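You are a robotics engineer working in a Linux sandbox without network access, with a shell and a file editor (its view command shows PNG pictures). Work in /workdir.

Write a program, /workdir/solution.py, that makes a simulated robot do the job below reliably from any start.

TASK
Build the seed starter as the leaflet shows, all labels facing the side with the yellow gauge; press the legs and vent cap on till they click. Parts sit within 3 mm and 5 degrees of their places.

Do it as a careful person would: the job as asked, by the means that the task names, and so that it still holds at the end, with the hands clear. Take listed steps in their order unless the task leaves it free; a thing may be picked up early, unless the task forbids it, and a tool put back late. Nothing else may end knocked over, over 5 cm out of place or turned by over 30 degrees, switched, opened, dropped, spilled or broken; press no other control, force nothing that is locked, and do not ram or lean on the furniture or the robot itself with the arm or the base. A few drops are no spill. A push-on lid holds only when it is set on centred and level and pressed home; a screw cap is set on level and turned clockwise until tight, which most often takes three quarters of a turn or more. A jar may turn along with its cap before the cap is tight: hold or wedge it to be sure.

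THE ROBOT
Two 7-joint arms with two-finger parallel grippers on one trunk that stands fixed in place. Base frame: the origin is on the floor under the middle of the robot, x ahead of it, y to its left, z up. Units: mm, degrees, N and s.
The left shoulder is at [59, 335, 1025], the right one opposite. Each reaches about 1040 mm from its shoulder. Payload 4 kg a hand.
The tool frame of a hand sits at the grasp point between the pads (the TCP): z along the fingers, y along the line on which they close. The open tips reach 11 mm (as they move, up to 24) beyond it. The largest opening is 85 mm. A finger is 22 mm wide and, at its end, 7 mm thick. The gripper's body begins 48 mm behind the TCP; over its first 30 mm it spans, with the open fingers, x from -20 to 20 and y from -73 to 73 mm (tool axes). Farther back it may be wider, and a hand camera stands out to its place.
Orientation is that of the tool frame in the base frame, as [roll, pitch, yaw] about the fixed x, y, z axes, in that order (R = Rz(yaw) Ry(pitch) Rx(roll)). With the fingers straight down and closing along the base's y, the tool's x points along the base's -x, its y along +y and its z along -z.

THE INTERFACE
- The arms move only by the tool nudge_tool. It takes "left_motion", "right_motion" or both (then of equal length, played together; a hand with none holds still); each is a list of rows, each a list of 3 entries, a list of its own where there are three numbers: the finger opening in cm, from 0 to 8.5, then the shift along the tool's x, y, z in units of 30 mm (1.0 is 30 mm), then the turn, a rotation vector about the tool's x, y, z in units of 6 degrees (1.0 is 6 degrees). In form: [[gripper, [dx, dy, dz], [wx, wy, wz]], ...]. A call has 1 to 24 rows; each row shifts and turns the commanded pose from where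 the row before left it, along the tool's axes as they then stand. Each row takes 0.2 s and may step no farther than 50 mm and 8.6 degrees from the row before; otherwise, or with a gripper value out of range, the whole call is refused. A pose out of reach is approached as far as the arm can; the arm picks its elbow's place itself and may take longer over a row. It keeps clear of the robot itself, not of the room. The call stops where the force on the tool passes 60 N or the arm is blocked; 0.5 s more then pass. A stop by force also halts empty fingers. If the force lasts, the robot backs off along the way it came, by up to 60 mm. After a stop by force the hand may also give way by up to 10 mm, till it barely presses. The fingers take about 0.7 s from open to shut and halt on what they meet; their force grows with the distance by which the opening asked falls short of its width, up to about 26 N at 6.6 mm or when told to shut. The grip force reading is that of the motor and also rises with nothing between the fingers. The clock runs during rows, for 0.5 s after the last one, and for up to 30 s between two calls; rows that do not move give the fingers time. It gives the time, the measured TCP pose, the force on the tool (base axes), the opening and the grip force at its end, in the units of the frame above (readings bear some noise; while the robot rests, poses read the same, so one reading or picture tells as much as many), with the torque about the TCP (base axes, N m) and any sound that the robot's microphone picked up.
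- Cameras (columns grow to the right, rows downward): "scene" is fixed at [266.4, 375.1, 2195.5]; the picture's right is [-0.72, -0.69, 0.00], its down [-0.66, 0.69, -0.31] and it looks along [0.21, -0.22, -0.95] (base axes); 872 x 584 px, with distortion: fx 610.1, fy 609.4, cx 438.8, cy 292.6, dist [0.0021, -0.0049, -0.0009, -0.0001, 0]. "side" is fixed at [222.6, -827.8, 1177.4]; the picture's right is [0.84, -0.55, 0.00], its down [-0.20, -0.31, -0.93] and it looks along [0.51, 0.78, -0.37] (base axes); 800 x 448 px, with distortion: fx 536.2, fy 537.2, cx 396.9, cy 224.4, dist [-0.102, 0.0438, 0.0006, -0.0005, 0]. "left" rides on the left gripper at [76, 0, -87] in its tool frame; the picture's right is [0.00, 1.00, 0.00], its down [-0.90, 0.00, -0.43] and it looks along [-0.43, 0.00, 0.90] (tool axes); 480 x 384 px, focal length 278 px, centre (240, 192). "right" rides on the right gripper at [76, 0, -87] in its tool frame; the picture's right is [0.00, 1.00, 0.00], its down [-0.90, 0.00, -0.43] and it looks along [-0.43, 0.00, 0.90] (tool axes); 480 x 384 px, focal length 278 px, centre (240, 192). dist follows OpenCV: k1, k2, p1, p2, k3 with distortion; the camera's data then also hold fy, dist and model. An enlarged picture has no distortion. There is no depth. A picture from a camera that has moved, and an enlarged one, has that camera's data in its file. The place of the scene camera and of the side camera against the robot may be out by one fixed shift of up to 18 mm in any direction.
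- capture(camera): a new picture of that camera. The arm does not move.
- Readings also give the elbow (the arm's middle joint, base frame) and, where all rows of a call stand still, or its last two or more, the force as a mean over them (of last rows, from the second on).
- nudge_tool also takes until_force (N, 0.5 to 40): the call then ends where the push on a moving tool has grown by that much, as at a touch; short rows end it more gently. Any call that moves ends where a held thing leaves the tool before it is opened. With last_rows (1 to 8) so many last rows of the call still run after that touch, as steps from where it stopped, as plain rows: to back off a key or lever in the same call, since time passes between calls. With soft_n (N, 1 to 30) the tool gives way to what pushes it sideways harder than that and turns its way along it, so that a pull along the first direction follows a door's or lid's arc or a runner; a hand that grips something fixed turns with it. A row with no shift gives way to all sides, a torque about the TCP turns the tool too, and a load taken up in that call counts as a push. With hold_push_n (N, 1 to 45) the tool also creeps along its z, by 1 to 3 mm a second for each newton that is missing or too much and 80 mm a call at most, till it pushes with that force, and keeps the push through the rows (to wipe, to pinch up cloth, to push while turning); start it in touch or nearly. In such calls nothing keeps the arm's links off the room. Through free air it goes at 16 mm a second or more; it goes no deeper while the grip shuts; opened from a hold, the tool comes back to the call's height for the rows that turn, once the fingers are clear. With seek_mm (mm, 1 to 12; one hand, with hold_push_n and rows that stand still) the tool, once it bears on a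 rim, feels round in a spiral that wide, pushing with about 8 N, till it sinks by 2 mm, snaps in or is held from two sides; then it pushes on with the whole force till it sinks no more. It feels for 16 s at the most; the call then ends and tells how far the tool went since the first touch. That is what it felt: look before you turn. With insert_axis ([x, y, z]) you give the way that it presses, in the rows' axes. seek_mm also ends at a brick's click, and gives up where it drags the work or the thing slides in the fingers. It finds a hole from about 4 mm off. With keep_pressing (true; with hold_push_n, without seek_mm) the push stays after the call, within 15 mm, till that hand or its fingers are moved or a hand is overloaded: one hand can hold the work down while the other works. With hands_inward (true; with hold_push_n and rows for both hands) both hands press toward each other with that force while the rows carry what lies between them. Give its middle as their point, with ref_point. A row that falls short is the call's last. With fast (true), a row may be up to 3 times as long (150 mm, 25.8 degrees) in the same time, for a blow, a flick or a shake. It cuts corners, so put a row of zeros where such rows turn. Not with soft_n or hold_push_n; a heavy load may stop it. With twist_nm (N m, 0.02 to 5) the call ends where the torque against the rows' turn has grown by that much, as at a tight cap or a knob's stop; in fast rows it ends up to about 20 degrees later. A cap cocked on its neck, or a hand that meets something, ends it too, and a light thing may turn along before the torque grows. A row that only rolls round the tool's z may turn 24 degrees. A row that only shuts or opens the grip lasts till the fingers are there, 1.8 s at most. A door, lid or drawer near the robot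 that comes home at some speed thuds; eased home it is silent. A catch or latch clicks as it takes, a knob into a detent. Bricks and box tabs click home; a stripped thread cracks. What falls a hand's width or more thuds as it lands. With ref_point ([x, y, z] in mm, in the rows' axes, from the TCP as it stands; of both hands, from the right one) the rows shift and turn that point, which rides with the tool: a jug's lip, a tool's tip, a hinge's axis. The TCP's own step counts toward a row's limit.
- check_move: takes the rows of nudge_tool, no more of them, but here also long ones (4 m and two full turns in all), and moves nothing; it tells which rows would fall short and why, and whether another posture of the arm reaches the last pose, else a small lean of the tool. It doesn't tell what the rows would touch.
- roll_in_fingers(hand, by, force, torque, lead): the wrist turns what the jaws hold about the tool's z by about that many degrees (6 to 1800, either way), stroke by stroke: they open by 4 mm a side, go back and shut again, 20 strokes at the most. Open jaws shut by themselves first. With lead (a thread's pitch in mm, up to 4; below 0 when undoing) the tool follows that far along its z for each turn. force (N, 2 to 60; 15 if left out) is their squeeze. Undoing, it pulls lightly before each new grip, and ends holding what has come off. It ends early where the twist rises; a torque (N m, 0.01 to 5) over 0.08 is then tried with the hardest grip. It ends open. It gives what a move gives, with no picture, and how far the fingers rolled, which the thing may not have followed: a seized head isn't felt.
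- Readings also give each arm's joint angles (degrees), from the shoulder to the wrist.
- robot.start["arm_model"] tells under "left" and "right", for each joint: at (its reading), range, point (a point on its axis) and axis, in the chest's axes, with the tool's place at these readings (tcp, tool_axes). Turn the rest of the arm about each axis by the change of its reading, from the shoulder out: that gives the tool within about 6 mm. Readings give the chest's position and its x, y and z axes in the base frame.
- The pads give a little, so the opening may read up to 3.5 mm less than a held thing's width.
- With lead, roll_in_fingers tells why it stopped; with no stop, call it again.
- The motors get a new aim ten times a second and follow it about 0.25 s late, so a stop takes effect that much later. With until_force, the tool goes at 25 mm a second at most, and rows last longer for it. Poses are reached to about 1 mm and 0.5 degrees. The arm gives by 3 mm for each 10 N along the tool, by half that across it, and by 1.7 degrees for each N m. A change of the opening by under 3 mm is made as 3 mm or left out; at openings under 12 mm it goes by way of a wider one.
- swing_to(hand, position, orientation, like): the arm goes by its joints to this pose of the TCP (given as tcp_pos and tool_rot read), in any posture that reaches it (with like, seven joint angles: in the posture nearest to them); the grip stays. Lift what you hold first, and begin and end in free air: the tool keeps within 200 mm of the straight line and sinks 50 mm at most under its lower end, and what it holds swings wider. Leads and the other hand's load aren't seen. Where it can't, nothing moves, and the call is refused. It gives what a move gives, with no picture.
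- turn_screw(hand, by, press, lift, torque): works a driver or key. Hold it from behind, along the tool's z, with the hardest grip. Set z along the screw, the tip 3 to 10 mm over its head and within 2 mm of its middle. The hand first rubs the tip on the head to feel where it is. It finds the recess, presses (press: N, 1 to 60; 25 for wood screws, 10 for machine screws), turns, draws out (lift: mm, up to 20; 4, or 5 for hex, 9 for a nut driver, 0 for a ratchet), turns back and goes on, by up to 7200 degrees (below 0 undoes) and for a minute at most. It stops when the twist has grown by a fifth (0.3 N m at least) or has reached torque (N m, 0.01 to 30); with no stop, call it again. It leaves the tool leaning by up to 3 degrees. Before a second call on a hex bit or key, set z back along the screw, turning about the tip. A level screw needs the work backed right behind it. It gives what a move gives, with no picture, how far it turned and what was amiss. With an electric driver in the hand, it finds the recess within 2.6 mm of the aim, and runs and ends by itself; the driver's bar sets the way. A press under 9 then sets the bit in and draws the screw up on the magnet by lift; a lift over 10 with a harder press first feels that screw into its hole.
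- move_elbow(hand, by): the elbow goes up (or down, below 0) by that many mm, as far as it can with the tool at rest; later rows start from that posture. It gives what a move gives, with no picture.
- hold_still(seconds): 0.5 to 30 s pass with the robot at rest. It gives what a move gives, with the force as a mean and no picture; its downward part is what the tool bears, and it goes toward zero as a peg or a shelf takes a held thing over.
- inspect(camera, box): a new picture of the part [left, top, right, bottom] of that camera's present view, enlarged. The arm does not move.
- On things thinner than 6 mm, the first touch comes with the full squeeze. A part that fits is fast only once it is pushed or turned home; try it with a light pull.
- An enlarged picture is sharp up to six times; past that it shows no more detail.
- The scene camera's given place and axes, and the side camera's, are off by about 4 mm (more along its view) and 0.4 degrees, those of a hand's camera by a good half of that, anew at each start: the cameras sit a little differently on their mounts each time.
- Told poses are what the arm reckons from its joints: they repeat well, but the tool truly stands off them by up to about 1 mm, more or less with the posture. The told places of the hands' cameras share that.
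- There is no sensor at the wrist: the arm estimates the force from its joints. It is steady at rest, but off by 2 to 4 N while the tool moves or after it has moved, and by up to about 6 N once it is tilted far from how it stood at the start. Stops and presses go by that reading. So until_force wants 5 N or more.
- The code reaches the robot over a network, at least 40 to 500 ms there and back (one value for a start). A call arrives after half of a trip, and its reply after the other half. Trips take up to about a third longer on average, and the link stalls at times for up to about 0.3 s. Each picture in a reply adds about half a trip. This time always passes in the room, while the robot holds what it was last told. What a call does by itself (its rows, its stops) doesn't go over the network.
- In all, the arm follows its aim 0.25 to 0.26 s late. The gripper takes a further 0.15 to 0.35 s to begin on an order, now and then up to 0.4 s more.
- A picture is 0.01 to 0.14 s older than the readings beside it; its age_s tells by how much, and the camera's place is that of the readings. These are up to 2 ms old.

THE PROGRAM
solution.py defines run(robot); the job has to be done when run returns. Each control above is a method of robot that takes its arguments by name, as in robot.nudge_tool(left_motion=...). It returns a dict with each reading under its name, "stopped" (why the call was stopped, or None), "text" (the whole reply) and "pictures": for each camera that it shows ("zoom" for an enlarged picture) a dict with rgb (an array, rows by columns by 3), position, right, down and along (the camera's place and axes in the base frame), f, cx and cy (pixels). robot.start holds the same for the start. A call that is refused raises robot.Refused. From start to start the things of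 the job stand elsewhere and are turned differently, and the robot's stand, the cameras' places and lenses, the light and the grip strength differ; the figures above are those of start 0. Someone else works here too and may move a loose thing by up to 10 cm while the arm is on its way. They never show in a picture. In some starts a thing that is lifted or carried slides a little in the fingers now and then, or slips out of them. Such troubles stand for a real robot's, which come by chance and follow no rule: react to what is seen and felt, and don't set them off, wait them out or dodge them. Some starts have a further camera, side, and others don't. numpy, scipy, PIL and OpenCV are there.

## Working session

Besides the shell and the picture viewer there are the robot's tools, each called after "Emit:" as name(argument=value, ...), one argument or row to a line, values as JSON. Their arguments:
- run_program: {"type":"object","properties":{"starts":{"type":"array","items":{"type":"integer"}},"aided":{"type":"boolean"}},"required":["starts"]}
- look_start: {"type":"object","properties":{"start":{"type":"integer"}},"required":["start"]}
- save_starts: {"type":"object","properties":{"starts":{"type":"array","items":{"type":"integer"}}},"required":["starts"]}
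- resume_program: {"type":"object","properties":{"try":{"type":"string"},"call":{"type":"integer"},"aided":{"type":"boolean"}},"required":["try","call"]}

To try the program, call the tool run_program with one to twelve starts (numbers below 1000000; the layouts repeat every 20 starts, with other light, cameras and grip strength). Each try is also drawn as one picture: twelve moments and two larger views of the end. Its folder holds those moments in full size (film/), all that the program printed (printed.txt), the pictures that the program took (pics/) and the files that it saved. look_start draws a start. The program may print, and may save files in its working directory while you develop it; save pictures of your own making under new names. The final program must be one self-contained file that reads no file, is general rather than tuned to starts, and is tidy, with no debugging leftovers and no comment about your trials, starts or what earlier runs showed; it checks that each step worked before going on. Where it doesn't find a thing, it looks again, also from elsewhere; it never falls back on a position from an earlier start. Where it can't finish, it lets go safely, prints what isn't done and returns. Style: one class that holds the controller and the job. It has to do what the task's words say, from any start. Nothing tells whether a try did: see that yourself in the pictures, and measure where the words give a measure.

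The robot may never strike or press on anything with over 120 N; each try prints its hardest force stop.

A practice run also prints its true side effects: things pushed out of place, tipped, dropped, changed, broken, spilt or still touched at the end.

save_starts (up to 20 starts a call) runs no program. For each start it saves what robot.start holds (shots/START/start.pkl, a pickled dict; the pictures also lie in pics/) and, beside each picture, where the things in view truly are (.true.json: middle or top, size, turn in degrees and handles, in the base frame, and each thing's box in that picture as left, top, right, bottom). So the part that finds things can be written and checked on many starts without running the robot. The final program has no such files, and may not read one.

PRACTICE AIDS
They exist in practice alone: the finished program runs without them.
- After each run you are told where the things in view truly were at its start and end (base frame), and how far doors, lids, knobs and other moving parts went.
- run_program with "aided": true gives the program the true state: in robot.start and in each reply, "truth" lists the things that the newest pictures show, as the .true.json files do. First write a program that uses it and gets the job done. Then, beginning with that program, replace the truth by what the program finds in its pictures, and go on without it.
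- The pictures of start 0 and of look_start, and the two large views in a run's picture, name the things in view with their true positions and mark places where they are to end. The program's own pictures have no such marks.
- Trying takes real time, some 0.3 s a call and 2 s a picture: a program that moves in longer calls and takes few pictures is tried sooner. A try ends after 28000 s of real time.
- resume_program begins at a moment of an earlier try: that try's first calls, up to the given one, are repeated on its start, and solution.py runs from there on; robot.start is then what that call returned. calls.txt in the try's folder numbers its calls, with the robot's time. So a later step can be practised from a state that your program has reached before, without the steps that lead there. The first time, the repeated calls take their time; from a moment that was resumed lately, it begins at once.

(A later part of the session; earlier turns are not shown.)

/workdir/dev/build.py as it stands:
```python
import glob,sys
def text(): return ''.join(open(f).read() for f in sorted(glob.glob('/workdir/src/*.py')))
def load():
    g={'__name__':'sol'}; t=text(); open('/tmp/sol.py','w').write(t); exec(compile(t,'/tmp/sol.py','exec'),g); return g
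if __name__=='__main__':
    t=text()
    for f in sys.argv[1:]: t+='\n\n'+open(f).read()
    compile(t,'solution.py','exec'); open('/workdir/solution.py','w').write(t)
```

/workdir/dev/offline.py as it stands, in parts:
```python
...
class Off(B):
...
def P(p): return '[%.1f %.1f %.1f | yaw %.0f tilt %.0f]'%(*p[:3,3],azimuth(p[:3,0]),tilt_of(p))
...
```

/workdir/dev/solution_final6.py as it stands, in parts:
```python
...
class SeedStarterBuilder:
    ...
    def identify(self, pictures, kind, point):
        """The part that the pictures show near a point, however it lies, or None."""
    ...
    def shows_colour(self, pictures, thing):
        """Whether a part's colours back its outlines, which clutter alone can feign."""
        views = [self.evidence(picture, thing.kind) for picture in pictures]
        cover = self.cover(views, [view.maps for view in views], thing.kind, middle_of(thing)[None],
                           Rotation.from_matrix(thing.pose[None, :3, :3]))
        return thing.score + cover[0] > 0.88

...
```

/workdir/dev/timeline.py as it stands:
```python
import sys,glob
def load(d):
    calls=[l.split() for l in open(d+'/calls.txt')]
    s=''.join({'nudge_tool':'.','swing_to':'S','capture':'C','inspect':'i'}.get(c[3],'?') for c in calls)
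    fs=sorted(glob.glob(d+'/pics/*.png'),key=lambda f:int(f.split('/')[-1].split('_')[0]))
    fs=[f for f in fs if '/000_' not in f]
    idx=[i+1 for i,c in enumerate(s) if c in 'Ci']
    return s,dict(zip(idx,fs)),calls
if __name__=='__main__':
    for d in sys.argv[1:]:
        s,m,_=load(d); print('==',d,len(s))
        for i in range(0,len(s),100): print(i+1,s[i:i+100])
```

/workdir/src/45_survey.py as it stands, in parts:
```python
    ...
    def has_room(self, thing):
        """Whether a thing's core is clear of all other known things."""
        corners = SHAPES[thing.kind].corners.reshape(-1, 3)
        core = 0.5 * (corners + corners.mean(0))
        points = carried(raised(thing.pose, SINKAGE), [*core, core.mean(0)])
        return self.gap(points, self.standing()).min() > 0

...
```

```bash
cd /workdir && sed -n 395,470p runs/056_start142/log.txt | cut -c1-260
```

```text
      f161 pot 0.70 [479.3 58.8 820.4 | yaw 179.4 tilt 1.0] d [-1.4 -0.3 10.1] [ 0.4 -8.6 -0.5]
      f162 pot 0.71 [479.0 64.6 818.4 | yaw -180.0 tilt 2.9] d [-4.3 -0.   7.2] [ -0.3 -12.8   0.1]
      f163 pot 0.73 [479.0 64.8 818.3 | yaw 180.0 tilt 2.9] d [-5.3 -0.   6.4] [ -0.3 -20.8   0. ]
    f164 deck 0.93 [516.0 119.8 784.6 | yaw 0.2 tilt 0.4] d [0.4 0.4 0.5] [-0.2 -0.3  0.2]
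    > feel_down left [480.4 59.8 809.4 | yaw -89.4 tilt 179.8] 2.50 @366 t=788
    < feel_down 4.22
      miss before [-0.11 -0.44] after [0.09 0.26] rot [-0.04  0.09  0.17] F [ 2.  -0.4 -1.4] w 49.6
  > check_seat left pot[480.1 59.9 743.4 | yaw -179.6 tilt 0.1] pot[479.4 59.7 744.2 | yaw 0.0 tilt 0.0] @370 t=798
    f165 pot 0.80 [480.2 60.1 739.5 | yaw -179.3 tilt 0.7] d [ 0.1  0.1 -4.7] [0.7 0.  0.5]
    f166 pot 0.85 [480.1 62.7 738.2 | yaw -179.3 tilt 2.9] d [ 0.1  1.4 -6. ] [2.9 0.2 0.5]
      SITS pot True side [-0.1 -0.1 -4.7] high -4.4 turn [-0.7 -0.   0.5]
    > tick_off pot[480.2 60.1 739.5 | yaw -179.3 tilt 0.7] pot[479.4 59.7 744.2 | yaw 0.0 tilt 0.0] @373 t=801
> install red label[551.4 179.7 772.2 | yaw 0.0 tilt 0.0] @373 t=801
  > review red label[448.9 -109.7 746.2 | yaw -4.4 tilt 0.0] plan(left cost 0.1 lean 0 w 2.2 play 16 drop 0 seat) [551.6 179.2 772.2 | yaw -0.1 tilt 0.0] @373 t=801
    f167 rack 0.79 [444.6 -166.5 741.0 | yaw -4.3 tilt 0.3] d [-0.2  0.4  0.3] [ 0.  -0.   0.2]
    f168 red label 0.86 [449.9 -109.8 746.2 | yaw -4.3 tilt 1.2] d [1.9 0.  0. ] [-0.1  1.2  0. ]
  < review plan(left cost 0.1 lean 0 w 2.2 play 16 drop 0 seat)
  > pick red label[448.8 -109.7 746.2 | yaw -4.3 tilt 0.0] plan(left cost 0.1 lean 0 w 2.2 play 16 drop 0 seat) @375 t=804
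    > feel_down left [448.8 -109.7 826.9 | yaw -94.3 tilt 180.0] 4 [ 0. -0.  1.] @378 t=807
    < feel_down -1.11
      miss before [ 0.33 -0.29] after [-0.57  0.41] rot [ 0.29 -0.12  0.27] F [ 1.5  0.3 -0.7] w 18.1
      held w 1.9 F [ 1.6  0.3 -0.7]
  > lower_load left red label[551.4 179.7 772.2 | yaw 0.0 tilt 0.0] [0.0 0.0 0.0 | yaw -0.0 tilt 0.0] 0 @381 t=813
    > check_load left @382 t=818
      f169 red label 1.00 [551.7 249.8 810.9 | yaw -0.1 tilt 0.3] d [-0.1 -0.  -0.2] [-0.3 -0.1 -0. ]
    f170 pot 0.49 [551.0 179.6 743.4 | yaw -0.0 tilt 0.0] d [-0.6  0.4 -0.8] [-0.  -0.   0.1]
    > feel_down left [550.9 179.8 847.4 | yaw -90.0 tilt 179.7] 2.50 @385 t=820
    < feel_down 4.86
      miss before [-0.18  0.68] after [ 0.92 -0.32] rot [-0.31 -0.05 -0.09] F [ 1.5 -0.4 -0.4] w 1.9
  > check_seat left red label[551.9 178.9 772.0 | yaw -0.1 tilt 0.3] red label[551.4 179.7 772.2 | yaw 0.0 tilt 0.0] @388 t=828
    f171 red label 0.51 [549.0 179.1 772.2 | yaw 0.1 tilt 0.3] d [-1.8 -0.5 -0. ] [-0.1  0.2  0.1]
    f172 red label 0.58 [548.9 176.4 772.1 | yaw 0.5 tilt 0.8] d [-1.8 -2.7 -0.1] [-0.7  0.3  0.6]
    FAIL seeing the red label on its seat
  > recover @390 t=830
  < recover False
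  > look_round [550.94 179.64 760.19] 200 1 @390 t=830
  < look_round (rec)
  > examine red label [549.42 175.74 805.49] @396 t=847
    > look_round [549.42 175.74 805.49] 80.30 3 @396 t=847
    < look_round (rec,rec,rec)
    > identify (rec,rec,rec) red label [549.42 175.74 805.49] @403 t=862
    < identify red label[550.6 179.3 772.5 | yaw -1.1 tilt 0.6]
    IDENT red label @403 ('[550.6 179.3 772.5 | yaw -1.1 tilt 0.6]', 0.98)
  > survey @403 t=862
  < survey <4>
      tray [515.4 119.7 740.2 | yaw 0.0 tilt 0.0] mid [515.4 119.7 755.2] fixed 1.0
      peg [565.2 18.0 740.2 | yaw 0.0 tilt 0.0] mid [565.2  18.  746.7] fixed 1.0
      peg [565.6 220.7 740.2 | yaw 0.0 tilt 0.0] mid [565.6 220.7 746.7] fixed 1.0
      peg [466.9 17.2 740.2 | yaw 0.0 tilt 0.0] mid [466.9  17.2 746.7] fixed 1.0
      peg [466.7 221.3 740.2 | yaw 0.0 tilt 0.0] mid [466.7 221.3 746.7] fixed 1.0
      deck [515.9 119.8 784.2 | yaw 0.2 tilt 0.0] mid [515.9 119.8 790.7] fixed 0.88
      dome [670.0 499.3 739.9 | yaw 117.5 tilt 0.2] mid [670.2 499.3 794.4] loose 0.76
      block [362.0 -179.8 741.6 | yaw -0.2 tilt 0.2] mid [ 361.9 -179.8  748.9] loose 0.76
      rack [444.5 -166.6 740.2 | yaw -4.3 tilt 0.0] mid [ 444.5 -166.6  753.2] loose 0.86
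      pot [480.3 59.4 744.2 | yaw 0.7 tilt 0.0] mid [480.3  59.4 774.7] fixed 0.91
      pot [480.4 119.6 744.2 | yaw -0.1 tilt 0.0] mid [480.4 119.6 774.7] fixed 0.86
      pot [552.6 59.3 744.2 | yaw -0.2 tilt 0.0] mid [552.6  59.3 774.7] fixed 0.79
      pot [480.0 180.2 744.2 | yaw 0.2 tilt 0.0] mid [480.  180.2 774.7] fixed 0.79
      pot [552.1 119.9 744.2 | yaw 0.3 tilt 0.0] mid [552.1 119.9 774.7] fixed 0.68
      pot [550.9 179.6 744.2 | yaw -0.0 tilt 0.0] mid [550.9 179.6 774.7] fixed 0.59
      cap [367.3 88.8 740.2 | yaw -0.3 tilt 0.1] mid [367.3  88.8 748.2] loose 1.0
      leg [466.7 221.3 744.2 | yaw 0.0 tilt 0.0] mid [466.7 221.3 769.2] fixed 0.97
      leg [565.2 18.0 744.2 | yaw 0.0 tilt 0.0] mid [565.2  18.  769.2] fixed 0.95
      leg [565.6 220.7 744.2 | yaw 0.0 tilt 0.0] mid [565.6 220.7 769.2] fixed 0.94
      leg [467.3 17.4 744.2 | yaw 0.0 tilt 0.0] mid [467.3  17.4 769.2] fixed 0.91
      blue label [437.4 -261.3 746.2 | yaw -4.3 tilt 0.0] mid [ 437.4 -261.3  786.2] loose 1.0
      yellow label [440.3 -223.4 746.2 | yaw -4.3 tilt 0.0] mid [ 440.3 -223.4  786.2] loose 1.0
      red label [443.1 -185.5 746.2 | yaw -4.3 tilt 0.0] mid [ 443.1 -185.5  786.2] loose 1.0
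      blue label [445.9 -147.6 746.2 | yaw -4.3 tilt 0.0] mid [ 445.9 -147.6  786.2] loose 1.0
      yellow label [451.6 -71.8 746.2 | yaw -4.3 tilt 0.0] mid [451.6 -71.8 786.2] loose 1.0
  > read_rack @411 t=879
    f173 rack 0.94 [444.1 -166.8 740.3 | yaw -4.2 tilt 0.1] d [-0.4 -0.3  0.1] [-0.   0.1  0. ]
    f174 blue label 0.98 [437.2 -261.3 746.2 | yaw -4.6 tilt 2.0] d [ 1.5  0.2 -0.1] [ 0.1  2.  -0.4]
    f175 yellow label 0.96 [440.3 -223.8 746.1 | yaw -4.3 tilt 1.5] d [ 1.5 -0.1 -0.1] [ 0.1  1.5 -0.1]
    f176 red label 0.93 [443.4 -186.0 746.1 | yaw -4.3 tilt 1.6] d [ 1.8 -0.2 -0.1] [-0.   1.6 -0. ]
    f177 blue label 1.00 [446.2 -148.0 746.2 | yaw -4.5 tilt 1.6] d [ 1.8 -0.2 -0.1] [ 0.   1.6 -0.2]
```

```bash
cd /workdir && cat src/10_head.py src/20_parts.py
```

```text
"""Builds the seed starter of the leaflet: legs, deck, pots, labels, dome and vent cap.

Lengths are in mm and angles in degrees.  A pose is a 4 x 4 matrix in the robot's base frame.
Every part has its origin in the middle of its foot, z up and its long side along y, so that all
seats share the orientation of the tray, whose gauge lies towards -x.
"""
from functools import lru_cache
from itertools import product
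from types import SimpleNamespace as Record

import cv2
import numpy as np
from scipy.optimize import least_squares
from scipy.spatial import ConvexHull
from scipy.spatial.transform import Rotation

# ---------------------------------------------------------------------------------- geometry


def pose_at(position=(0, 0, 0), turn=(0, 0, 0)):
    """Pose from a position and a rotation vector."""
    pose = np.eye(4)
    pose[:3, :3] = Rotation.from_rotvec(np.asarray(turn, float), degrees=True).as_matrix()
    pose[:3, 3] = position
    return pose


def upright(position, yaw=0.0):
    return pose_at(position, (0, 0, yaw))


def side_frame(height, side):
    """At a height on a part's axis, with x along that axis and z towards one of its sides."""
    return upright((0, 0, height), side + 180) @ pose_at(turn=(0, -90, 0))


def lying(middle, yaw, length, side=180):
    """Pose of a part that lies with its z axis along `yaw` and one of its sides up."""
    return upright(middle, yaw) @ inverse(side_frame(length / 2, side))


def overturned(pose, height):
    """A part's pose with foot and top changed over."""
    return pose @ pose_at((0, 0, height), (180, 0, 0))


def tool_pose(position, heading, lean=0.0):
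    """Fingers down with the camera towards `heading`; the tips swing that way by `lean`."""
    return upright(position, heading) @ pose_at(turn=(0, -lean, 0)) @ pose_at(turn=(180, 0, 0))


def shifted(pose, shift):
    moved = pose.copy()
    moved[:3, 3] += shift
    return moved


def raised(pose, height):
    return shifted(pose, (0, 0, height))


def inverse(pose):
    return np.linalg.inv(pose)


def carried(pose, points):
    return np.asarray(points, float) @ pose[:3, :3].T + pose[:3, 3]


def turn_of(pose):
    return Rotation.from_matrix(pose[:3, :3]).as_rotvec(degrees=True)


def azimuth(vector):
    return np.degrees(np.arctan2(vector[..., 1], vector[..., 0]))


def tilt_of(pose):
    return np.degrees(np.arccos(np.clip(pose[2, 2], -1, 1)))


def wrapped(angle):
    return (angle + 180) % 360 - 180


def unit(vectors):
    return vectors / (np.linalg.norm(vectors, axis=-1, keepdims=True) + 1e-9)


def angle_between(first, second):
    return np.degrees(np.arccos(np.clip((first * second).sum(-1), -1, 1)))


def crossing(boxes, eye, rays):
    """How far along each ray it first enters one of the boxes; infinite if it misses them."""
    rays = rays[..., None, :] + 1e-9
    ends = [(boxes[:, :3] - eye) / rays, (boxes[:, 3:] - eye) / rays]
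    enter, leave = np.minimum(*ends).max(-1), np.maximum(*ends).min(-1)
    return np.where((enter < leave) & (leave > 0), enter, np.inf).min(-1)


def ring(radius, z, centre=(0, 0)):
    angle = np.linspace(0, 2 * np.pi, 36, endpoint=False)
    return np.c_[centre[0] + radius * np.cos(angle), centre[1] + radius * np.sin(angle),
                 np.full(36, float(z))]


def oblong(half_x, half_y, z, corner=0.1, centre=(0, 0)):
    angle = np.radians(np.add.outer([0, 90, 180, 270], [0, 30, 60, 90]))
    x = np.c_[[1, -1, -1, 1]] * (half_x - corner) + corner * np.cos(angle)
    y = np.c_[[1, 1, -1, -1]] * (half_y - corner) + corner * np.sin(angle)
    return np.c_[centre[0] + x.ravel(), centre[1] + y.ravel(), np.full(16, float(z))]


def box(half_x, half_y, bottom, top, centre=(0, 0)):
    return [centre[0] - half_x, centre[1] - half_y, bottom,
            centre[0] + half_x, centre[1] + half_y, top]


def walls(half_x, half_y, thickness, bottom, top):
    half = thickness / 2
    return ([box(half, half_y, bottom, top, (side * (half_x - half), 0)) for side in (-1, 1)]
            + [box(half_x, half, bottom, top, (0, side * (half_y - half))) for side in (-1, 1)])


def skin(boxes, spacing):
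    """Points on the faces of boxes."""
    points = []
    for low, high in np.reshape(boxes, (-1, 2, 3)):
        counts = np.ceil((high - low) / spacing).astype(int) + 1
        grid = np.stack(np.meshgrid(*map(np.linspace, low, high, counts)), -1).reshape(-1, 3)
        points.append(grid[((grid == low) | (grid == high)).any(1)])
    return np.vstack(points)


# ----------------------------------------------------------------------------------- the kit

# Weights on the logarithms of red, green and blue that rise by 1 or more on entering a thing.
BLUISH = (-5, -5, 10)
WHITISH = (-3.5, -3.5, 10)
GREENISH = (-5, 5, 0)
REDDISH = (5, -5, 0)
YELLOWISH = (0, 5, -5)
WOODEN = (4, 0, -4)
GLASSY = (-20, 0, 20)
SLATY = (0, -7, 7)
LIGHT = (1.5, 1.5, 1.5)
DARK = (-1.5, -1.5, -1.5)

PEG_PLACES = list(product((50, -50), (-102, 102)))
POT_PLACES = list(product((36, -36), (60, 0, -60)))     # the back row, then the front row
LABEL_ORDER = ("red label", "yellow label", "blue label")
RACK_PLACES = (-95, -57, -19, 19, 57, 95)
TRAY_FLOOR, DECK_LEVEL, DECK_PLATE, RACK_FLOOR = 4.0, 44.0, 6.5, 6.0
SLOT_FLOOR, CHIMNEY_TOP, LEG_HOLD, LABEL_HOLD = 28.0, 109.0, 24.0, 56.0
# How far above its seat a part may first touch what takes it.
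ENTRY = {"leg": 9, "deck": 10, "pot": 46, "dome": 62, "cap": 11, **dict.fromkeys(LABEL_ORDER, 33)}
# How far short of its seat a part may come to rest and still be in.
SLACK = {"leg": 4.5, "deck": 4, "pot": 8, "dome": 1.5, "cap": 4.5,
         **dict.fromkeys(LABEL_ORDER, 16)}
CAP_LEVEL = 98.0
# How far a thing may seem to reach into what it lies on.
SINKAGE = 4.0
SLENDER = ("leg", *LABEL_ORDER)
# Parts that click, with the height at which finger tips can bear on them and the opening for it.
CLICKING = {"leg": (40, 10), "cap": (16, 0)}
CONVINCING = {"dome": 0.3, "rack": 0.4, "pot": 0.45}


def spread_of(kind):
    """How far a first sighting may be out, in three shifts and three turns."""
    if kind in LABEL_ORDER:
        return 2, 2, 0.5, 1.5, 2, 2
    return {"deck": (5, 5, 2, 4, 4, 3), "dome": (10, 10, 0.7, 0.2, 0.2, 4),
            "pot": (5, 5, 0.7, 0.3, 0.3, 8),
            "leg": (4, 4, 0.5, 0.5, 0.5, 8)}.get(kind, (5, 5, 0.7, 0.3, 0.3, 3))


def edge(rings, tints, within=(), beyond=(), facing=0):
    """A convex piece whose outline shows, inside and outside those of its sister pieces."""
    return Record(points=np.vstack(rings), tints=np.array(tints, np.float32).T,
                  within=within, beyond=beyond, facing=facing)


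def shape(edges, boxes, turns=2):
    """`turns` is the order of the symmetry about z, 0 for a round part."""
    boxes = np.array(boxes, float)
    return Record(edges=edges, boxes=boxes, turns=turns,
                  points=np.vstack([piece.points for piece in edges]),
                  corners=np.array([skin([each], 500) for each in boxes]), skin=skin(boxes, 14),
                  height=boxes[:, 5].max())


def deck_edges():
    edges = [edge([oblong(79.7, 120.6, 0), oblong(79.7, 120.6, 13)], [BLUISH, SLATY])]
    through = -np.array([BLUISH, SLATY])
    for place in POT_PLACES:
        first = len(edges)
        edges += [edge([oblong(24.3, 24.3, 3, centre=place)], through, within=[first + 1]),
                  edge([oblong(24.3, 24.3, 6.6, centre=place)], through, within=[first])]
    return edges


def peg_edge(place):
    return edge([ring(4, 4.5, place), ring(4, 11.6, place), ring(2.85, 13.6, place)], [REDDISH])


def label_shape(tints):
    plate = [oblong(1.1, half, z) for half, z in ((2.5, 0), (9, 10), (9, 77), (6, 80))]
    return shape([edge(plate, tints)], [box(1.1, 9, 0, 80)])


SHAPES = {
    "tray": shape(
        [edge([oblong(97.2, 137.2, 30, 8), oblong(90, 130, 1, 8)], [GREENISH])]
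        + [peg_edge(place) for place in PEG_PLACES],
        walls(97.2, 137.2, 4, 0, 30) + [box(93, 133, 0, 3), box(5, 22, 0, 30, (-100, 0))]
        + [box(halves[0], halves[1], 0, 12, (x * centre[0], y * centre[1]))
           for x, y in product((-1, 1), repeat=2)
           for halves, centre in (((8, 26), (102, 124)), ((26, 8), (84, 142)))]),
    "peg": shape([peg_edge((0, 0))], [box(4, 4, 0, 13)], 0),
    "leg": shape(
        [edge([ring(8, 0), ring(8, 40)], [WHITISH, REDDISH], beyond=[1]),
         edge([ring(4, 40), ring(4, 46.8), ring(2.25, 50)], [WHITISH, REDDISH], beyond=[0]),
         edge([ring(2.25, 50)], 2 * np.array([LIGHT, DARK]), within=[0], facing=1),
         edge([ring(4, 40), ring(4, 46.8)], 2 * np.array([LIGHT, DARK]), within=[0], facing=1)],
        [box(8, 8, 0, 40), box(4, 4, 40, 50)], 0),
    "deck": shape(
        deck_edges(),
        walls(79.5, 120.5, 2.5, 0, 13) + [box(12, 120, 0, DECK_PLATE)]
        + [box(9, 120, 0, DECK_PLATE, (x, 0)) for x in (-69, 69)]
        + [box(79, half, 0, DECK_PLATE, (0, side * y))
           for side in (-1, 1) for half, y in ((6, 30), (18, 102))]),
    "pins": shape([edge([ring(2.4, 10, place)], 2 * np.array([LIGHT])) for place in PEG_PLACES],
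                  [box(54, 106, 0, 10)]),
    "pot": shape(
        [edge([oblong(19.2, 19.2, 0, 3.5), oblong(25, 25, 61, 3.5)], [REDDISH]),
         edge([oblong(23.7, 23.7, 61, 2.3)], [(-3, 0, 0)], facing=1),
         edge([oblong(1.6, 9.5, 56)], [DARK], facing=1)],
        [box(22, 22, 0, 30), box(25, 25, 30, 61)]),
    "red label": label_shape([REDDISH]),
    "yellow label": label_shape([YELLOWISH]),
    "blue label": label_shape([BLUISH]),
    "dome": shape(
        [edge([oblong(75, 116, 0, 4), oblong(60.3, 102, 82.5, 5.4)], [GLASSY], beyond=[1]),
         edge([ring(15, 84), ring(15, 107.5), ring(13.6, 108.7)], [(20, -20, 0), LIGHT]),
         edge([ring(10.9, 108.7)], [DARK], facing=1),
         edge([oblong(60.3, 102, 82.5, 5.4)], [GLASSY], beyond=[1], facing=1)],
        [box(75, 116, 0, 30), box(70, 111, 30, 60), box(64, 106, 60, 85),
         box(15, 15, 85, CHIMNEY_TOP)]),
    "cap": shape(
        [edge([ring(19, 0), ring(19, 14), ring(17, 16)], [GREENISH])], [box(19, 19, 0, 16)], 0),
    "rack": shape(
        [edge([oblong(19.8, 114, 0), oblong(19.8, 114, 26)], [WOODEN])]
        + [edge([oblong(3.5, 11.8, 26, centre=(0, y))], [DARK], facing=1) for y in RACK_PLACES],
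        [box(20, 114, 0, 26)]),
    "block": shape(
        [edge([oblong(18, 80, 0), oblong(18, 80, 14.5)], [WOODEN])]
        + [edge([ring(8.5, 14.5, (0, y))], [DARK], facing=1) for y in (-60, -20, 20, 60)],
        [box(18, 80, 0, 14.5)]),
    # The wide open pads in the tool's frame; the boxes are the fingers behind them.
    "pads": shape(
        [edge([oblong(half, 3.2, z, centre=(0, y))
               for half, z in ((8.3, 10.9), (11.2, 6.9), (11.2, -26))], [DARK, REDDISH, BLUISH])
         for y in (-46, 46)], [box(12, 4, -40, -1, (0, y)) for y in (-51, 51)]),
}


def part(kind, pose, loose=True, exact=False, slot=None, stray=False, score=1.0):
    """A known thing; `slot` is its place in the rack and a `stray` was found out of its order."""
    return Record(kind=kind, pose=pose, loose=loose, exact=exact, slot=slot, stray=stray,
                  score=score)


def middle_of(thing):
    return carried(thing.pose, (0, 0, SHAPES[thing.kind].height / 2))


def on_edge(thing):
    return thing.kind in LABEL_ORDER and abs(thing.pose[2, 1]) > 0.5


# Red against green, blue against both, and lightness, all relative to the table; with spreads.
MATERIALS = {
    "table": ((0.02, -0.03, -0.15), (0.06, 0.07, 0.45)),
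    "wood": ((0.19, -0.29, -0.35), (0.06, 0.08, 0.35)),
    "clay": ((0.44, -0.35, -0.7), (0.08, 0.08, 0.4)),
    "soil": ((0.22, -0.15, -0.95), (0.05, 0.05, 0.3)),
    "green": ((-0.41, 0.11, -0.75), (0.1, 0.06, 0.4)),
    "slate": ((-0.08, 0.25, -0.85), (0.05, 0.06, 0.25)),
    "white": ((-0.05, 0.15, 0.1), (0.04, 0.045, 0.35)),
    "red": ((0.72, -0.48, -0.73), (0.12, 0.08, 0.35)),
    "yellow": ((0.15, -1.0, -0.48), (0.08, 0.2, 0.35)),
    "blue": ((-0.3, 0.57, -0.39), (0.1, 0.1, 0.35)),
}
MADE_OF = {"tray": "green", "cap": "green", "deck": "slate", "pot": "clay", "rack": "wood",
           "block": "wood", "leg": "white", "peg": "white", "dome": "white",
           **{kind: kind.split()[0] for kind in LABEL_ORDER}}
COUNTS = {"tray": 1, "deck": 1, "dome": 1, "block": 1, "rack": 1, "pot": 6, "cap": 1, "leg": 4,
          **dict.fromkeys(LABEL_ORDER, 2)}


@lru_cache(maxsize=None)
def patches(kind):
    """Equal patches on a part's hull: places about its middle, normals and materials."""
    model, chance = SHAPES[kind], np.random.default_rng(0)
    hull = ConvexHull(model.points)
    corners = model.points[hull.simplices]
    areas = np.linalg.norm(np.cross(*np.moveaxis(corners[:, 1:] - corners[:, :1], 1, 0)), axis=1)
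    faces = chance.choice(len(areas), 4000, p=areas / areas.sum())
    points = (corners[faces] * chance.dirichlet((1, 1, 1), 4000)[..., None]).sum(1)
    solid = ((points[:, None, :2] > model.boxes[:, :2] - 1)
             & (points[:, None, :2] < model.boxes[:, 3:5] + 1)).all(-1).any(1)
    chosen, apart = [], np.where(solid, np.inf, 0)
    for _ in range(160):
        chosen.append(apart.argmax())
        spot = np.c_[points, 4 * hull.equations[faces, :3]]
        apart = np.minimum(apart, np.linalg.norm(spot - spot[chosen[-1]], axis=1))
    normals = hull.equations[faces[chosen], :3]
    return Record(points=points[chosen] - (0, 0, model.height / 2), normals=normals,
                  soil=((kind == "pot") & (normals[:, 2] > 0.9)).astype(int))


def radius_of(kind):
    return np.linalg.norm(patches(kind).points, axis=1).max()


def sight(colour, heights, plan, holes=(), period=180, least=0.55, sure=0.5):
    """How a loose thing shows from above: `colour` tests tints relative to the table's."""
    return Record(colour=colour, heights=heights, plan=plan, holes=holes,
                  period=period, least=least, sure=sure)


def is_green(red, blue, light):
    return red < -0.25


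def is_wood(red, blue, light):
    return (blue < -0.15) & (red > 0.07) & (light > -0.85)


def is_glassy(red, blue, light):
    return (blue - red > 0.06) & (red < -0.015) & (red > -0.2) & (light > -0.5)


SIGHTS = {
    "tray": sight(is_green, (0, 28), [oblong(93, 133, 0)]),
    "deck": sight(lambda red, blue, light: (blue > 0.1) & (light < -0.6) & (red > -0.25),
                  (16,), [oblong(79, 120, 0)], [oblong(23, 23, 0, centre=at) for at in POT_PLACES]),
    "dome": sight(is_glassy, (15, 85), [oblong(62, 103, 0)], least=0.35, sure=0.2),
    "block": sight(is_wood, (0, 14), [oblong(18, 80, 0)], least=0.4, sure=0.55),
    "rack": sight(is_wood, (0, 26), [oblong(18, 111, 0)], least=0.4, sure=0.3),
    "pot": sight(lambda red, blue, light: (red > 0.12) & (light < -0.55),
                 (0, 30, 61), [oblong(21, 21, 0)], period=90, sure=0.35),
    "cap": sight(is_green, (0, 16), [ring(18, 0)], period=1, sure=0.6),
    "leg": sight(lambda red, blue, light: (blue > 0.05) & (abs(red) < 0.15) & (light > -0.6),
                 (8,), [oblong(8, 20, 0, centre=(0, -5)), oblong(4, 5, 0, centre=(0, 20))],
                 period=360, least=0.4, sure=0.66),
}

# --------------------------------------------------------------------------------- the robot

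HANDS = {"left": 1, "right": -1}
UPPER_ARM, FOREARM, HAND_LENGTH = 420.8, 314.4, 309.6
CAMERA_MOUNT = pose_at((75.85, 0, -87.2), (0, -25.47, 0)) @ pose_at(turn=(0, 0, 90))
LONGEST_SPAN = 728.0
TABLE_GUESS = 740.0
CELL, GRID = 5.0, 360
UP = np.array([0, 0, 1.0])
LEANS = (-45, -30, -15, 0, 10, 20, 30, 38, 45)


def cells(points):
    """Columns and rows of points in a plan of the table."""
    return np.clip(points[:, :2] / CELL + (0, GRID / 2), 0, GRID - 1).round().astype(np.int32)


def other_hand(hand):
    return "left" if hand == "right" else "right"


def tip_reach(opening):
    """How far the finger tips stand out past the tool point."""
    return np.sqrt(57.15 ** 2 - (opening / 2 - 4.9) ** 2) - 32.3


def finger_boxes(opening):
    gap, tip = opening / 2, tip_reach(opening)
    return np.array([box(half_x, wide / 2, tip - back, tip - front, (0, side * (gap + wide / 2)))
                     for side in (-1, 1)
                     for half_x, wide, front, back in ((11, 7, 0, 7), (11, 13, 7, 37),
                                                       (18, 21, 35, 50), (18, 37, 41, 58))])


def body_boxes(opening):
    tip = tip_reach(opening)
    return np.array([box(20, 56 + opening / 4, tip - 72, tip - 56),
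                     box(20, 64 + opening / 7, -102, tip - 72), box(40, 40, -230, -85),
                     box(10, 18, -130, -78, (-48, 0)), box(31, 16, -130, -80, (69, 0)),
                     box(22, 46, -175, -125, (60, 0))])


def hand_screens(tool, opening):
    """The parts of a hand that show in its own camera."""
    palm = body_boxes(opening)[:2]
    palm[0, 5] = -48
    return [(tool, finger_boxes(opening)), (tool, palm)]


@lru_cache(maxsize=None)
def hand_points(opening):
    """Points on the fingers and on the rest of the hand."""
    fingers = finger_boxes(opening)
    slim = fingers[:, 3] < 15
    return skin(fingers[slim], 3.5), skin(np.vstack([fingers[~slim], body_boxes(opening)]), 12)


def grasp(point, heading, lean, width, cost=0.0, frame=np.eye(4), flat=False):
    """Pads whose lowest corners are level with a point and that cover the line above it.

    On a `flat` thing they go on down from there till they touch what it lies on.  With no width
    the shut finger tips bear on the point itself.
    """
    side = np.sign(lean) or 1
    back = side * (3 if lean and not width else 11 * max(1 - abs(lean) / 45, 0))
    corner = carried(upright(point, heading), (-back, 0, 0))
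    tool = tool_pose(corner, heading, lean) @ pose_at((side * 11, 0, -tip_reach(width)))
    return Record(tool=frame @ tool, width=width, lean=lean, flat=flat,
                  pivot=frame @ upright(np.add(point, (0, 0, 0 if flat else 8)), heading),
                  cost=cost + (lean / (40 if lean > 0 else 20)) ** 2)
```

```bash
cd /workdir && cat dev/hook.py; cat dev/x_gain.py dev/x_doubt.py; cat dev/t_95.py | head -60; cat dev/offline.py
```

```text
# ---- development hook: logging and overlays
import pickle, time as _time
np.set_printoptions(suppress=True, precision=2, linewidth=200)
_LOG = open('log.txt', 'w'); _B = SeedStarterBuilder; _N = Record(calls=0, pics=0, fits=0, depth=0, truth=None, quiet=False)
def log(*a): print('  ' * _N.depth + ' '.join(str(x) for x in a), file=_LOG, flush=True)
def P(T): return '[%.1f %.1f %.1f | yaw %.1f tilt %.1f]' % (*T[:3, 3], azimuth(T[:3, 2]) if 45 < tilt_of(T) < 135 else azimuth(T[:3, 0]), tilt_of(T))
def _s(v):
    if isinstance(v, np.ndarray) and v.shape == (4, 4): return P(v)
    if isinstance(v, Record):
        if hasattr(v, 'grasp'): return 'plan(%s cost %.1f lean %s w %s play %s drop %s%s)' % (v.hand, v.cost, v.grasp.lean, v.grasp.width, v.play, v.drop, ' ' + v.move)
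        if hasattr(v, 'kind') and hasattr(v, 'seat'): return v.kind + P(v.seat)
        if hasattr(v, 'kind') and hasattr(v, 'pose'): return v.kind + P(v.pose)
        return 'rec'
    if isinstance(v, (list, tuple)): return '(%s)' % ','.join(_s(x) for x in v) if len(v) < 4 else '<%d>' % len(v)
    if isinstance(v, float): return '%.2f' % v
    return str(v)[:60]
def _wrap(name):
    f = getattr(_B, name, None)
    if not f: return
    def g(self, *a, **k):
        log('>', name, *[_s(x) for x in a], '@%d t=%.0f' % (_N.calls, self.readings['time_s'])); _N.depth += 1
        try: r = f(self, *a, **k)
        finally: _N.depth -= 1
        if r is not None: log('<', name, _s(r))
        return r
    setattr(_B, name, g)
for _n in "find_tray survey read_rack install review drag pick hand_over lower_load press check_seat feel_down check_load recover set_down examine identify tap unload look_round tick_off".split(): _wrap(_n)
class _Count:
    def __init__(s, r): s._r = r; s.start = r.start; s.Refused = r.Refused
    def __getattr__(s, n):
        f = getattr(s._r, n)
        def g(**k):
            _N.calls += 1
            try: r = f(**k)
            except s._r.Refused as e: log('REFUSED', n, e); raise
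            if r.get('stopped') and 'as much as was asked' not in r['stopped']: log('STOP', r['stopped'][:150])
            if r.get('heard'): log('HEARD', r['heard'], '@%d' % _N.calls)
            if r.get('truth') and n in ('capture', 'inspect'): _N.truth = r['truth']
            for l in r['text'].split('\n'):
                if 'reach' in l or 'slid' in l or 'slip' in l: log('NOTE', l[:200])
            return r
        return g
_fit = _B.fit
def _fit2(self, pictures, kind, guess, spread, pivot=None, screens=()):
    pose, score = _fit(self, pictures, kind, guess, spread, pivot, screens)
    pic = pictures[0]
    if pic.camera != 'scene' and not _N.quiet:
        _N.fits += 1; im = np.ascontiguousarray(pic.rgb[:, :, ::-1].clip(0, 255).astype(np.uint8))
        for T, c in ((guess, (255, 0, 255)), (pose, (0, 255, 255))):
            for u in self.project(pic, carried(T, self.outline(pic, kind, T, screens)[0]))[0]: cv2.circle(im, (int(u[0] * 16), int(u[1] * 16)), 12, c, -1, cv2.LINE_AA, 4)
        name = 'f%03d' % _N.fits; cv2.putText(im, '%s %.2f' % (kind, score), (150, 14), 0, .45, (0, 255, 255)); cv2.imwrite(name + '.jpg', im)
        pickle.dump(dict(pic={**vars(pic), 'rgb': pic.rgb.clip(0, 255).round().astype(np.uint8)}, kind=kind, guess=guess, spread=spread, pivot=pivot, screens=list(screens), pose=pose), open(name + '.pkl', 'wb'))
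        pv = upright(carried(guess, (0, 0, SHAPES[kind].height / 2))) if pivot is None else pivot
        d = inverse(pv) @ pose @ inverse(guess) @ pv
        log(name, kind, '%.2f' % score, P(pose), 'd', d[:3, 3].round(1), turn_of(d).round(1))
    return pose, score
_B.fit = _fit2
_init = _B.__init__
def _init2(self, robot): _init(self, _Count(robot))
_B.__init__ = _init2
def dump(b):
    for t in b.things: log('   ', t.kind, P(t.pose), 'mid', middle_of(t).round(1), 'loose' if t.loose else 'fixed', round(getattr(t, 'score', 0), 2))
_req = _B.require
def _req2(ok, what):
    if not ok: log('FAIL', what)
    _req(ok, what)
_B.require = staticmethod(_req2)
_inst = _B.install
def _inst2(self, *a):
    pickle.dump({k: v for k, v in vars(self).items() if k not in ('robot', 'readings', 'lens')}, open('state%d.pkl' % _N.calls, 'wb'))
    try: _inst(self, *a)
    except RuntimeError as e: log('GAVE UP', a[0].kind, e); raise
_B.install = _inst2
_fd = _B.feel_down
def _fd2(self, hand, goal, *a, **k):
    m0 = self.tool(hand); r = _fd(self, hand, goal, *a, **k); m = self.tool(hand)
    log('  miss before', (m0 - goal)[:2, 3], 'after', (m - goal)[:2, 3], 'rot', turn_of(m @ inverse(goal)), 'F', self.force(hand), 'w', self.opening(hand))
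    return r
_B.feel_down = _fd2
_pr = _B.press
def _pr2(self, hand, *a):
    m0 = self.tool(hand); r = _pr(self, hand, *a); m = self.tool(hand)
    log('  pressed', (m - m0)[:3, 3], 'rot', turn_of(m @ inverse(m0)), 'F', self.force(hand), 'w', self.opening(hand)); return r
_B.press = _pr2
_th = _B.take_hold
def _th2(self, hand, *a):
    try: _th(self, hand, *a)
    finally: log('  held w', self.opening(hand), 'F', self.force(hand))
_B.take_hold = _th2
_sv = _B.survey
def _sv2(self, *a):
    r = _sv(self, *a); dump(self); return r
_B.survey = _sv2
_id = _B.identify
def _id2(self, pictures, kind, point):
    pickle.dump(dict(state={k: v for k, v in vars(self).items() if k not in ('robot', 'readings', 'lens')}, kind=kind, point=point,
                     pics=[{**vars(p), 'rgb': p.rgb.clip(0, 255).round().astype(np.uint8)} for p in pictures]), open('id%d.pkl' % _N.calls, 'wb'))
    _N.quiet = True
    try: r = _id(self, pictures, kind, point)
    finally: _N.quiet = False
    ims = []
    for pic in pictures:
        im = np.ascontiguousarray(pic.rgb[:, :, ::-1].clip(0, 255).astype(np.uint8)); ims.append(im)
        if r:
            for u in self.project(pic, carried(r.pose, self.outline(pic, kind, r.pose)[0]))[0]: cv2.circle(im, (int(u[0] * 16), int(u[1] * 16)), 12, (255, 255, 0), -1, cv2.LINE_AA, 4)
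    cv2.imwrite('id%d.jpg' % _N.calls, np.hstack(ims)); log('IDENT', kind, '@%d' % _N.calls, r and (P(r.pose), round(r.score, 2)))
    return r
_B.identify = _id2
_cal = _B.calibrate
def _cal2(self):
    _cal(self); log('CAL table %.2f' % self.table, P(self.tray.pose), [(h, self.camera_error[h][:3, 3].round(1), turn_of(self.camera_error[h]).round(2)) for h in HANDS])
_B.calibrate = _cal2
import traceback
_run = run
def run(robot):
    try: _run(robot)
    except Exception: log(traceback.format_exc()); print(traceback.format_exc()[-300:])
    log('calls', _N.calls)
_gl = _B.glide
def _gl2(self, hand, *st, **k):
    r = _gl(self, hand, *st, **k)
    if not r: log('GLIDE', hand, 'to', P(st[-1]), 'at', P(self.tool(hand)), 'F', self.force(hand), 'j', self.readings[hand + '_joint angles'], self.readings['text'].split('\n')[0][:150])
    return r
_B.glide = _gl2
_hd = _B.holds
def _hd2(self, hand):
    r = _hd(self, hand)
    if not r: log('  not held: w', self.opening(hand))
    return r
_B.holds = _hd2
_tg = _B.tangled
def _tg2(self, hand):
    r = _tg(self, hand)
    if r: log('TANGLED', hand, self.readings[hand + '_joint angles'])
    return r
_B.tangled = _tg2
# brightens hand cameras till the table burns out (left, both or right by the tray's place)
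_up = _B.unpack
_G = Record(gain=None)
def _up2(self, shot, camera):
    if _G.gain is None:
        p = np.array(self.robot.start['left_tcp_pos']).sum() + np.array(self.robot.start['right_tcp_pos']).sum()
        rgb = np.asarray(self.robot.start['pictures']['left']['rgb'])
        real = (rgb.min(2) > 248).mean() > 0.05
        k = int(abs(p)) % 3
        _G.gain = {} if real else [{'left': 1.7}, {'left': 1.7, 'right': 1.7}, {'left': 1.55, 'right': 1.3}][k]
        log('GAIN', _G.gain)
    if camera in _G.gain:
        shot = {**shot, 'rgb': np.minimum(np.asarray(shot['rgb'], np.float32) * _G.gain[camera], 253)}
    return _up(self, shot, camera)
_B.unpack = _up2
_nw = _B.note_white
def _nw2(self, pictures):
    _nw(self, pictures); c = pictures[0].camera; log('WHITE', c, np.exp(self.white[c]) - 8, self.dazzled(c))
_B.note_white = _nw2
_sits = _B.sits
def _sits2(self, thing, step):
    r = _sits(self, thing, step)
    model, miss = SHAPES[thing.kind], inverse(self.nearest_seat(thing, step)) @ thing.pose
    middle = UP * model.height / 2
    log('  SITS', thing.kind, r, 'side', (carried(miss, middle) - middle).round(1), 'high %.1f' % (carried(miss, model.points) - model.points)[:, 2].max(), 'turn', turn_of(miss).round(1))
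    return r
_B.sits = _sits2
# doubts the first seat check of the deck, third pot, second label and dome
_sits = _B.sits; _doubted = set()
def _sits2(self, thing, step):
    r = _sits(self, thing, step)
    model, miss = SHAPES[thing.kind], inverse(self.nearest_seat(thing, step)) @ thing.pose
    middle = UP * model.height / 2; k = [i for i, s in enumerate(self.steps) if s is step][0]
    log('  SITS', k, thing.kind, r, 'side', (carried(miss, middle) - middle).round(1), 'high %.1f' % (carried(miss, model.points) - model.points)[:, 2].max(), 'turn', turn_of(miss).round(1))
    if r and k in (4, 7, 12, 17) and k not in _doubted:
        _doubted.add(k); return False
    return r
_B.sits = _sits2
import sys; sys.path.insert(0,'/workdir/dev')
from offline import *
b=Off('runs/044_start95',95); b.find_tray(); b.steps=b.leaflet(); print('tray',P(b.tray.pose),b.table)
b.seat_upto(14); b.seek(502); scene=b.survey(); b.seek(509); b.read_rack()
for t in b.things:
    if t.loose: print(t.kind,P(t.pose),round(t.score,2))
pickle.dump({k:v for k,v in vars(b).items() if k not in('robot',)},open('/tmp/s95.pkl','wb'))
k='red label'
print('clues scene',np.round(b.clues(scene,k)))
for c in (492,523): print('clues',c,np.round(b.clues([b.pic(c,'right')],k)))
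for hands in (('right',)*3,('left',)*3):
  pics=[b.pic(c,h) for c,h in zip((525,527,530),hands)]
  pt=np.array([605,-112,750.])
  print('merit',b.match_colours(pics,k,pt)[0])
  t=b.identify(pics,k,pt)
  if t:
    print(hands[0],P(t.pose),middle_of(t),t.score,b.shows_colour(pics,t),b.has_room(t)); draw(b,pics,[(k,t.pose)],f'/tmp/id95{hands[0]}.png')
"""Rebuilds the builder's state of a finished unaided run from its recorded pictures."""
import sys,json,pickle,numpy as np,cv2
sys.path.insert(0,'/workdir/dev')
import build
from timeline import load
from PIL import Image
g=build.load(); B=g['SeedStarterBuilder']; R=g['Record']
globals().update({k:v for k,v in g.items() if not k.startswith('__')})
class Off(B):
    def __init__(self,run,start=None):
        self.run=run; self.pattern,self.files,_=load(run); self.keys=sorted(self.files); self.at=0
        st=pickle.load(open(f'/workdir/shots/{start}/start.pkl','rb')) if start is not None else pickle.load(open('/workdir/shots/0/start.pkl','rb'))
        B.__init__(self,R(start=st,Refused=KeyError)); self.fixed=dict(self.offset) if start is not None else {h:np.zeros(3) for h in HANDS}
        self.cam='left'; self.tools={}
    def pic(self,call,camera,opening=85):
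        f=self.files[call]; j=json.load(open(f[:-3]+'json')); j['rgb']=np.array(Image.open(f).convert('RGB'))
        if camera in HANDS:
            told=np.eye(4); told[:3]=np.c_[j['right'],j['down'],j['along'],j['position']]
            self.tools[camera]=shifted(told@inverse(CAMERA_MOUNT),-self.fixed[camera]); self._open=opening
        return self.unpack(j,camera)
    def tool(self,hand): return getattr(self,'tools',{}).get(hand,B.tool(self,hand))
    def opening(self,hand): return getattr(self,'_open',85)
    def seek(self,call): self.at=[i for i,k in enumerate(self.keys) if k>=call][0]
    def nxt(self,camera):
        self.at+=1; return self.pic(self.keys[self.at-1],camera)
    def capture(self,camera): return self.nxt(camera)
    def enlarge(self,camera,low,high): return self.nxt(camera)
    def look_from(self,hand,tool,points): return self.nxt(hand)
    def park(self,hand): pass
    def seat_upto(self,n):
        for s in self.steps[:n]:
            s.thing=part(s.kind,s.seat,loose=False); self.things.append(s.thing)
def P(p): return '[%.1f %.1f %.1f | yaw %.0f tilt %.0f]'%(*p[:3,3],azimuth(p[:3,0]),tilt_of(p))
def draw(b,pics,things,out,scale=1.3):
    ims=[]
    for p in pics:
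        im=cv2.resize(np.clip(p.rgb,0,255).astype(np.uint8),None,fx=scale,fy=scale)
        for kind,pose in things:
            pts=b.outline(p,kind,pose)[0]
            for q in (b.project(p,carried(pose,pts))[0]+.5)*scale: cv2.circle(im,(int(q[0]),int(q[1])),1,(0,255,255),-1)
        ims.append(im)
    Image.fromarray(np.hstack(ims)).save(out)
```

```bash
cd /workdir && cat > dev/t_142.py <<'EOF'
import sys; sys.path.insert(0,'/workdir/dev')
from offline import *
d=pickle.load(open('runs/056_start142/id403.pkl','rb'))
b=Off('runs/056_start142'); vars(b).update(d['state'])
pics=[R(**{**p,'rgb':p['rgb'].astype(np.float32)}) for p in d['pics']]
t=b.identify(pics,d['kind'],d['point'])
print([p.camera for p in pics],P(t.pose),t.score,b.shows_colour(pics,t),b.has_room(t))
EOF
python dev/t_142.py; grep -n "IDENT" runs/0[45]*/log.txt 2>/dev/null | grep label | head -30
```

```text
['right', 'right', 'right'] [550.6 179.3 772.5 | yaw -1 tilt 1] 0.9815668202764977 True False
runs/040_start11/log.txt:427:    IDENT red label @435 ('[579.4 -191.1 741.9 | yaw -22.9 tilt 90.8]', np.float64(0.99))
runs/040_start11/log.txt:511:    IDENT red label @531 ('[545.7 -260.9 745.6 | yaw 0.4 tilt 0.5]', 0.88)
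runs/040_start13/log.txt:478:    IDENT red label @403 ('[645.9 -190.8 776.4 | yaw -7.4 tilt 114.6]', 0.99)
runs/040_start13/log.txt:625:    IDENT blue label @556 ('[651.8 -280.6 775.2 | yaw 89.4 tilt 89.7]', 0.99)
runs/040_start14/log.txt:566:    IDENT red label @552 ('[653.3 -350.4 741.4 | yaw -7.8 tilt 90.1]', 1.0)
runs/040_start14/log.txt:688:    IDENT blue label @685 ('[692.8 -471.8 740.9 | yaw 177.3 tilt 70.4]', 0.97)
runs/040_start16/log.txt:384:    IDENT red label @400 ('[651.1 -139.3 773.7 | yaw -7.1 tilt 103.4]', 1.0)
runs/040_start17/log.txt:358:    IDENT red label @371 ('[467.6 -218.4 742.7 | yaw -44.1 tilt 90.6]', 0.98)
runs/040_start17/log.txt:497:    IDENT blue label @518 ('[543.8 -307.9 744.6 | yaw 143.3 tilt 90.4]', 0.98)
runs/040_start4/log.txt:410:    IDENT red label @439 ('[510.7 -125.8 758.0 | yaw 159.5 tilt 90.1]', 1.0)
runs/040_start4/log.txt:535:    IDENT blue label @572 ('[556.8 -245.8 742.5 | yaw -3.9 tilt 90.3]', 0.99)
runs/040_start5/log.txt:413:    IDENT red label @428 ('[448.3 -235.2 742.6 | yaw 131.4 tilt 90.2]', 0.99)
runs/040_start5/log.txt:552:    IDENT blue label @584 ('[510.1 -344.3 742.6 | yaw 2.8 tilt 90.1]', 1.0)
runs/040_start8/log.txt:426:    IDENT red label @410 ('[585.7 -167.9 741.8 | yaw 178.3 tilt 69.5]', 1.0)
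runs/040_start8/log.txt:548:    IDENT blue label @540 ('[531.4 -270.6 742.5 | yaw -3.3 tilt 90.0]', 1.0)
runs/041_start13/log.txt:9:    IDENT blue label @602 ('[642.1 -237.7 745.5 | yaw 0.1 tilt 3.2]', 0.95)
runs/043_start11/log.txt:436:    IDENT red label @473 ('[567.8 -211.8 741.2 | yaw -47.2 tilt 89.6]', np.float64(0.93))
runs/043_start11/log.txt:465:    IDENT red label @499 ('[656.6 -133.5 765.5 | yaw -86.2 tilt 106.3]', 0.99)
runs/043_start11/log.txt:549:    IDENT red label @593 ('[545.0 -260.2 745.6 | yaw -179.9 tilt 1.6]', 0.9)
runs/043_start13/log.txt:477:    IDENT red label @407 ('[661.5 -194.1 742.5 | yaw -7.1 tilt 90.1]', 0.92)
runs/043_start13/log.txt:607:    IDENT blue label @541 ('[729.8 -285.2 742.3 | yaw 178.5 tilt 68.7]', 0.94)
runs/043_start16/log.txt:443:    IDENT red label @426 ('[656.3 -140.7 771.6 | yaw -6.6 tilt 102.2]', 1.0)
runs/043_start16/log.txt:475:    IDENT red label @458 ('[699.0 -153.9 740.9 | yaw 34.3 tilt 90.4]', 0.99)
runs/043_start19/log.txt:461:    IDENT red label @423 ('[567.4 -130.1 741.1 | yaw -11.0 tilt 89.8]', 1.0)
runs/043_start19/log.txt:485:    IDENT red label @447 ('[531.4 249.9 741.0 | yaw -9.3 tilt 90.3]', 1.0)
runs/043_start19/log.txt:508:    IDENT red label @474 ('[529.3 230.0 741.4 | yaw 17.8 tilt 90.2]', 0.99)
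runs/043_start19/log.txt:639:    IDENT blue label @608 ('[674.8 -266.3 768.4 | yaw -87.6 tilt 90.3]', 1.0)
runs/043_start2/log.txt:344:    IDENT red label @379 ('[442.2 -96.5 774.0 | yaw -2.2 tilt 103.6]', 1.0)
runs/043_start3/log.txt:1001:    IDENT red label @618 ('[601.0 -175.0 772.2 | yaw -179.4 tilt 100.9]', 0.99)
runs/043_start6/log.txt:480:    IDENT red label @458 ('[567.6 -137.1 741.7 | yaw 31.5 tilt 90.6]', 0.98)
```

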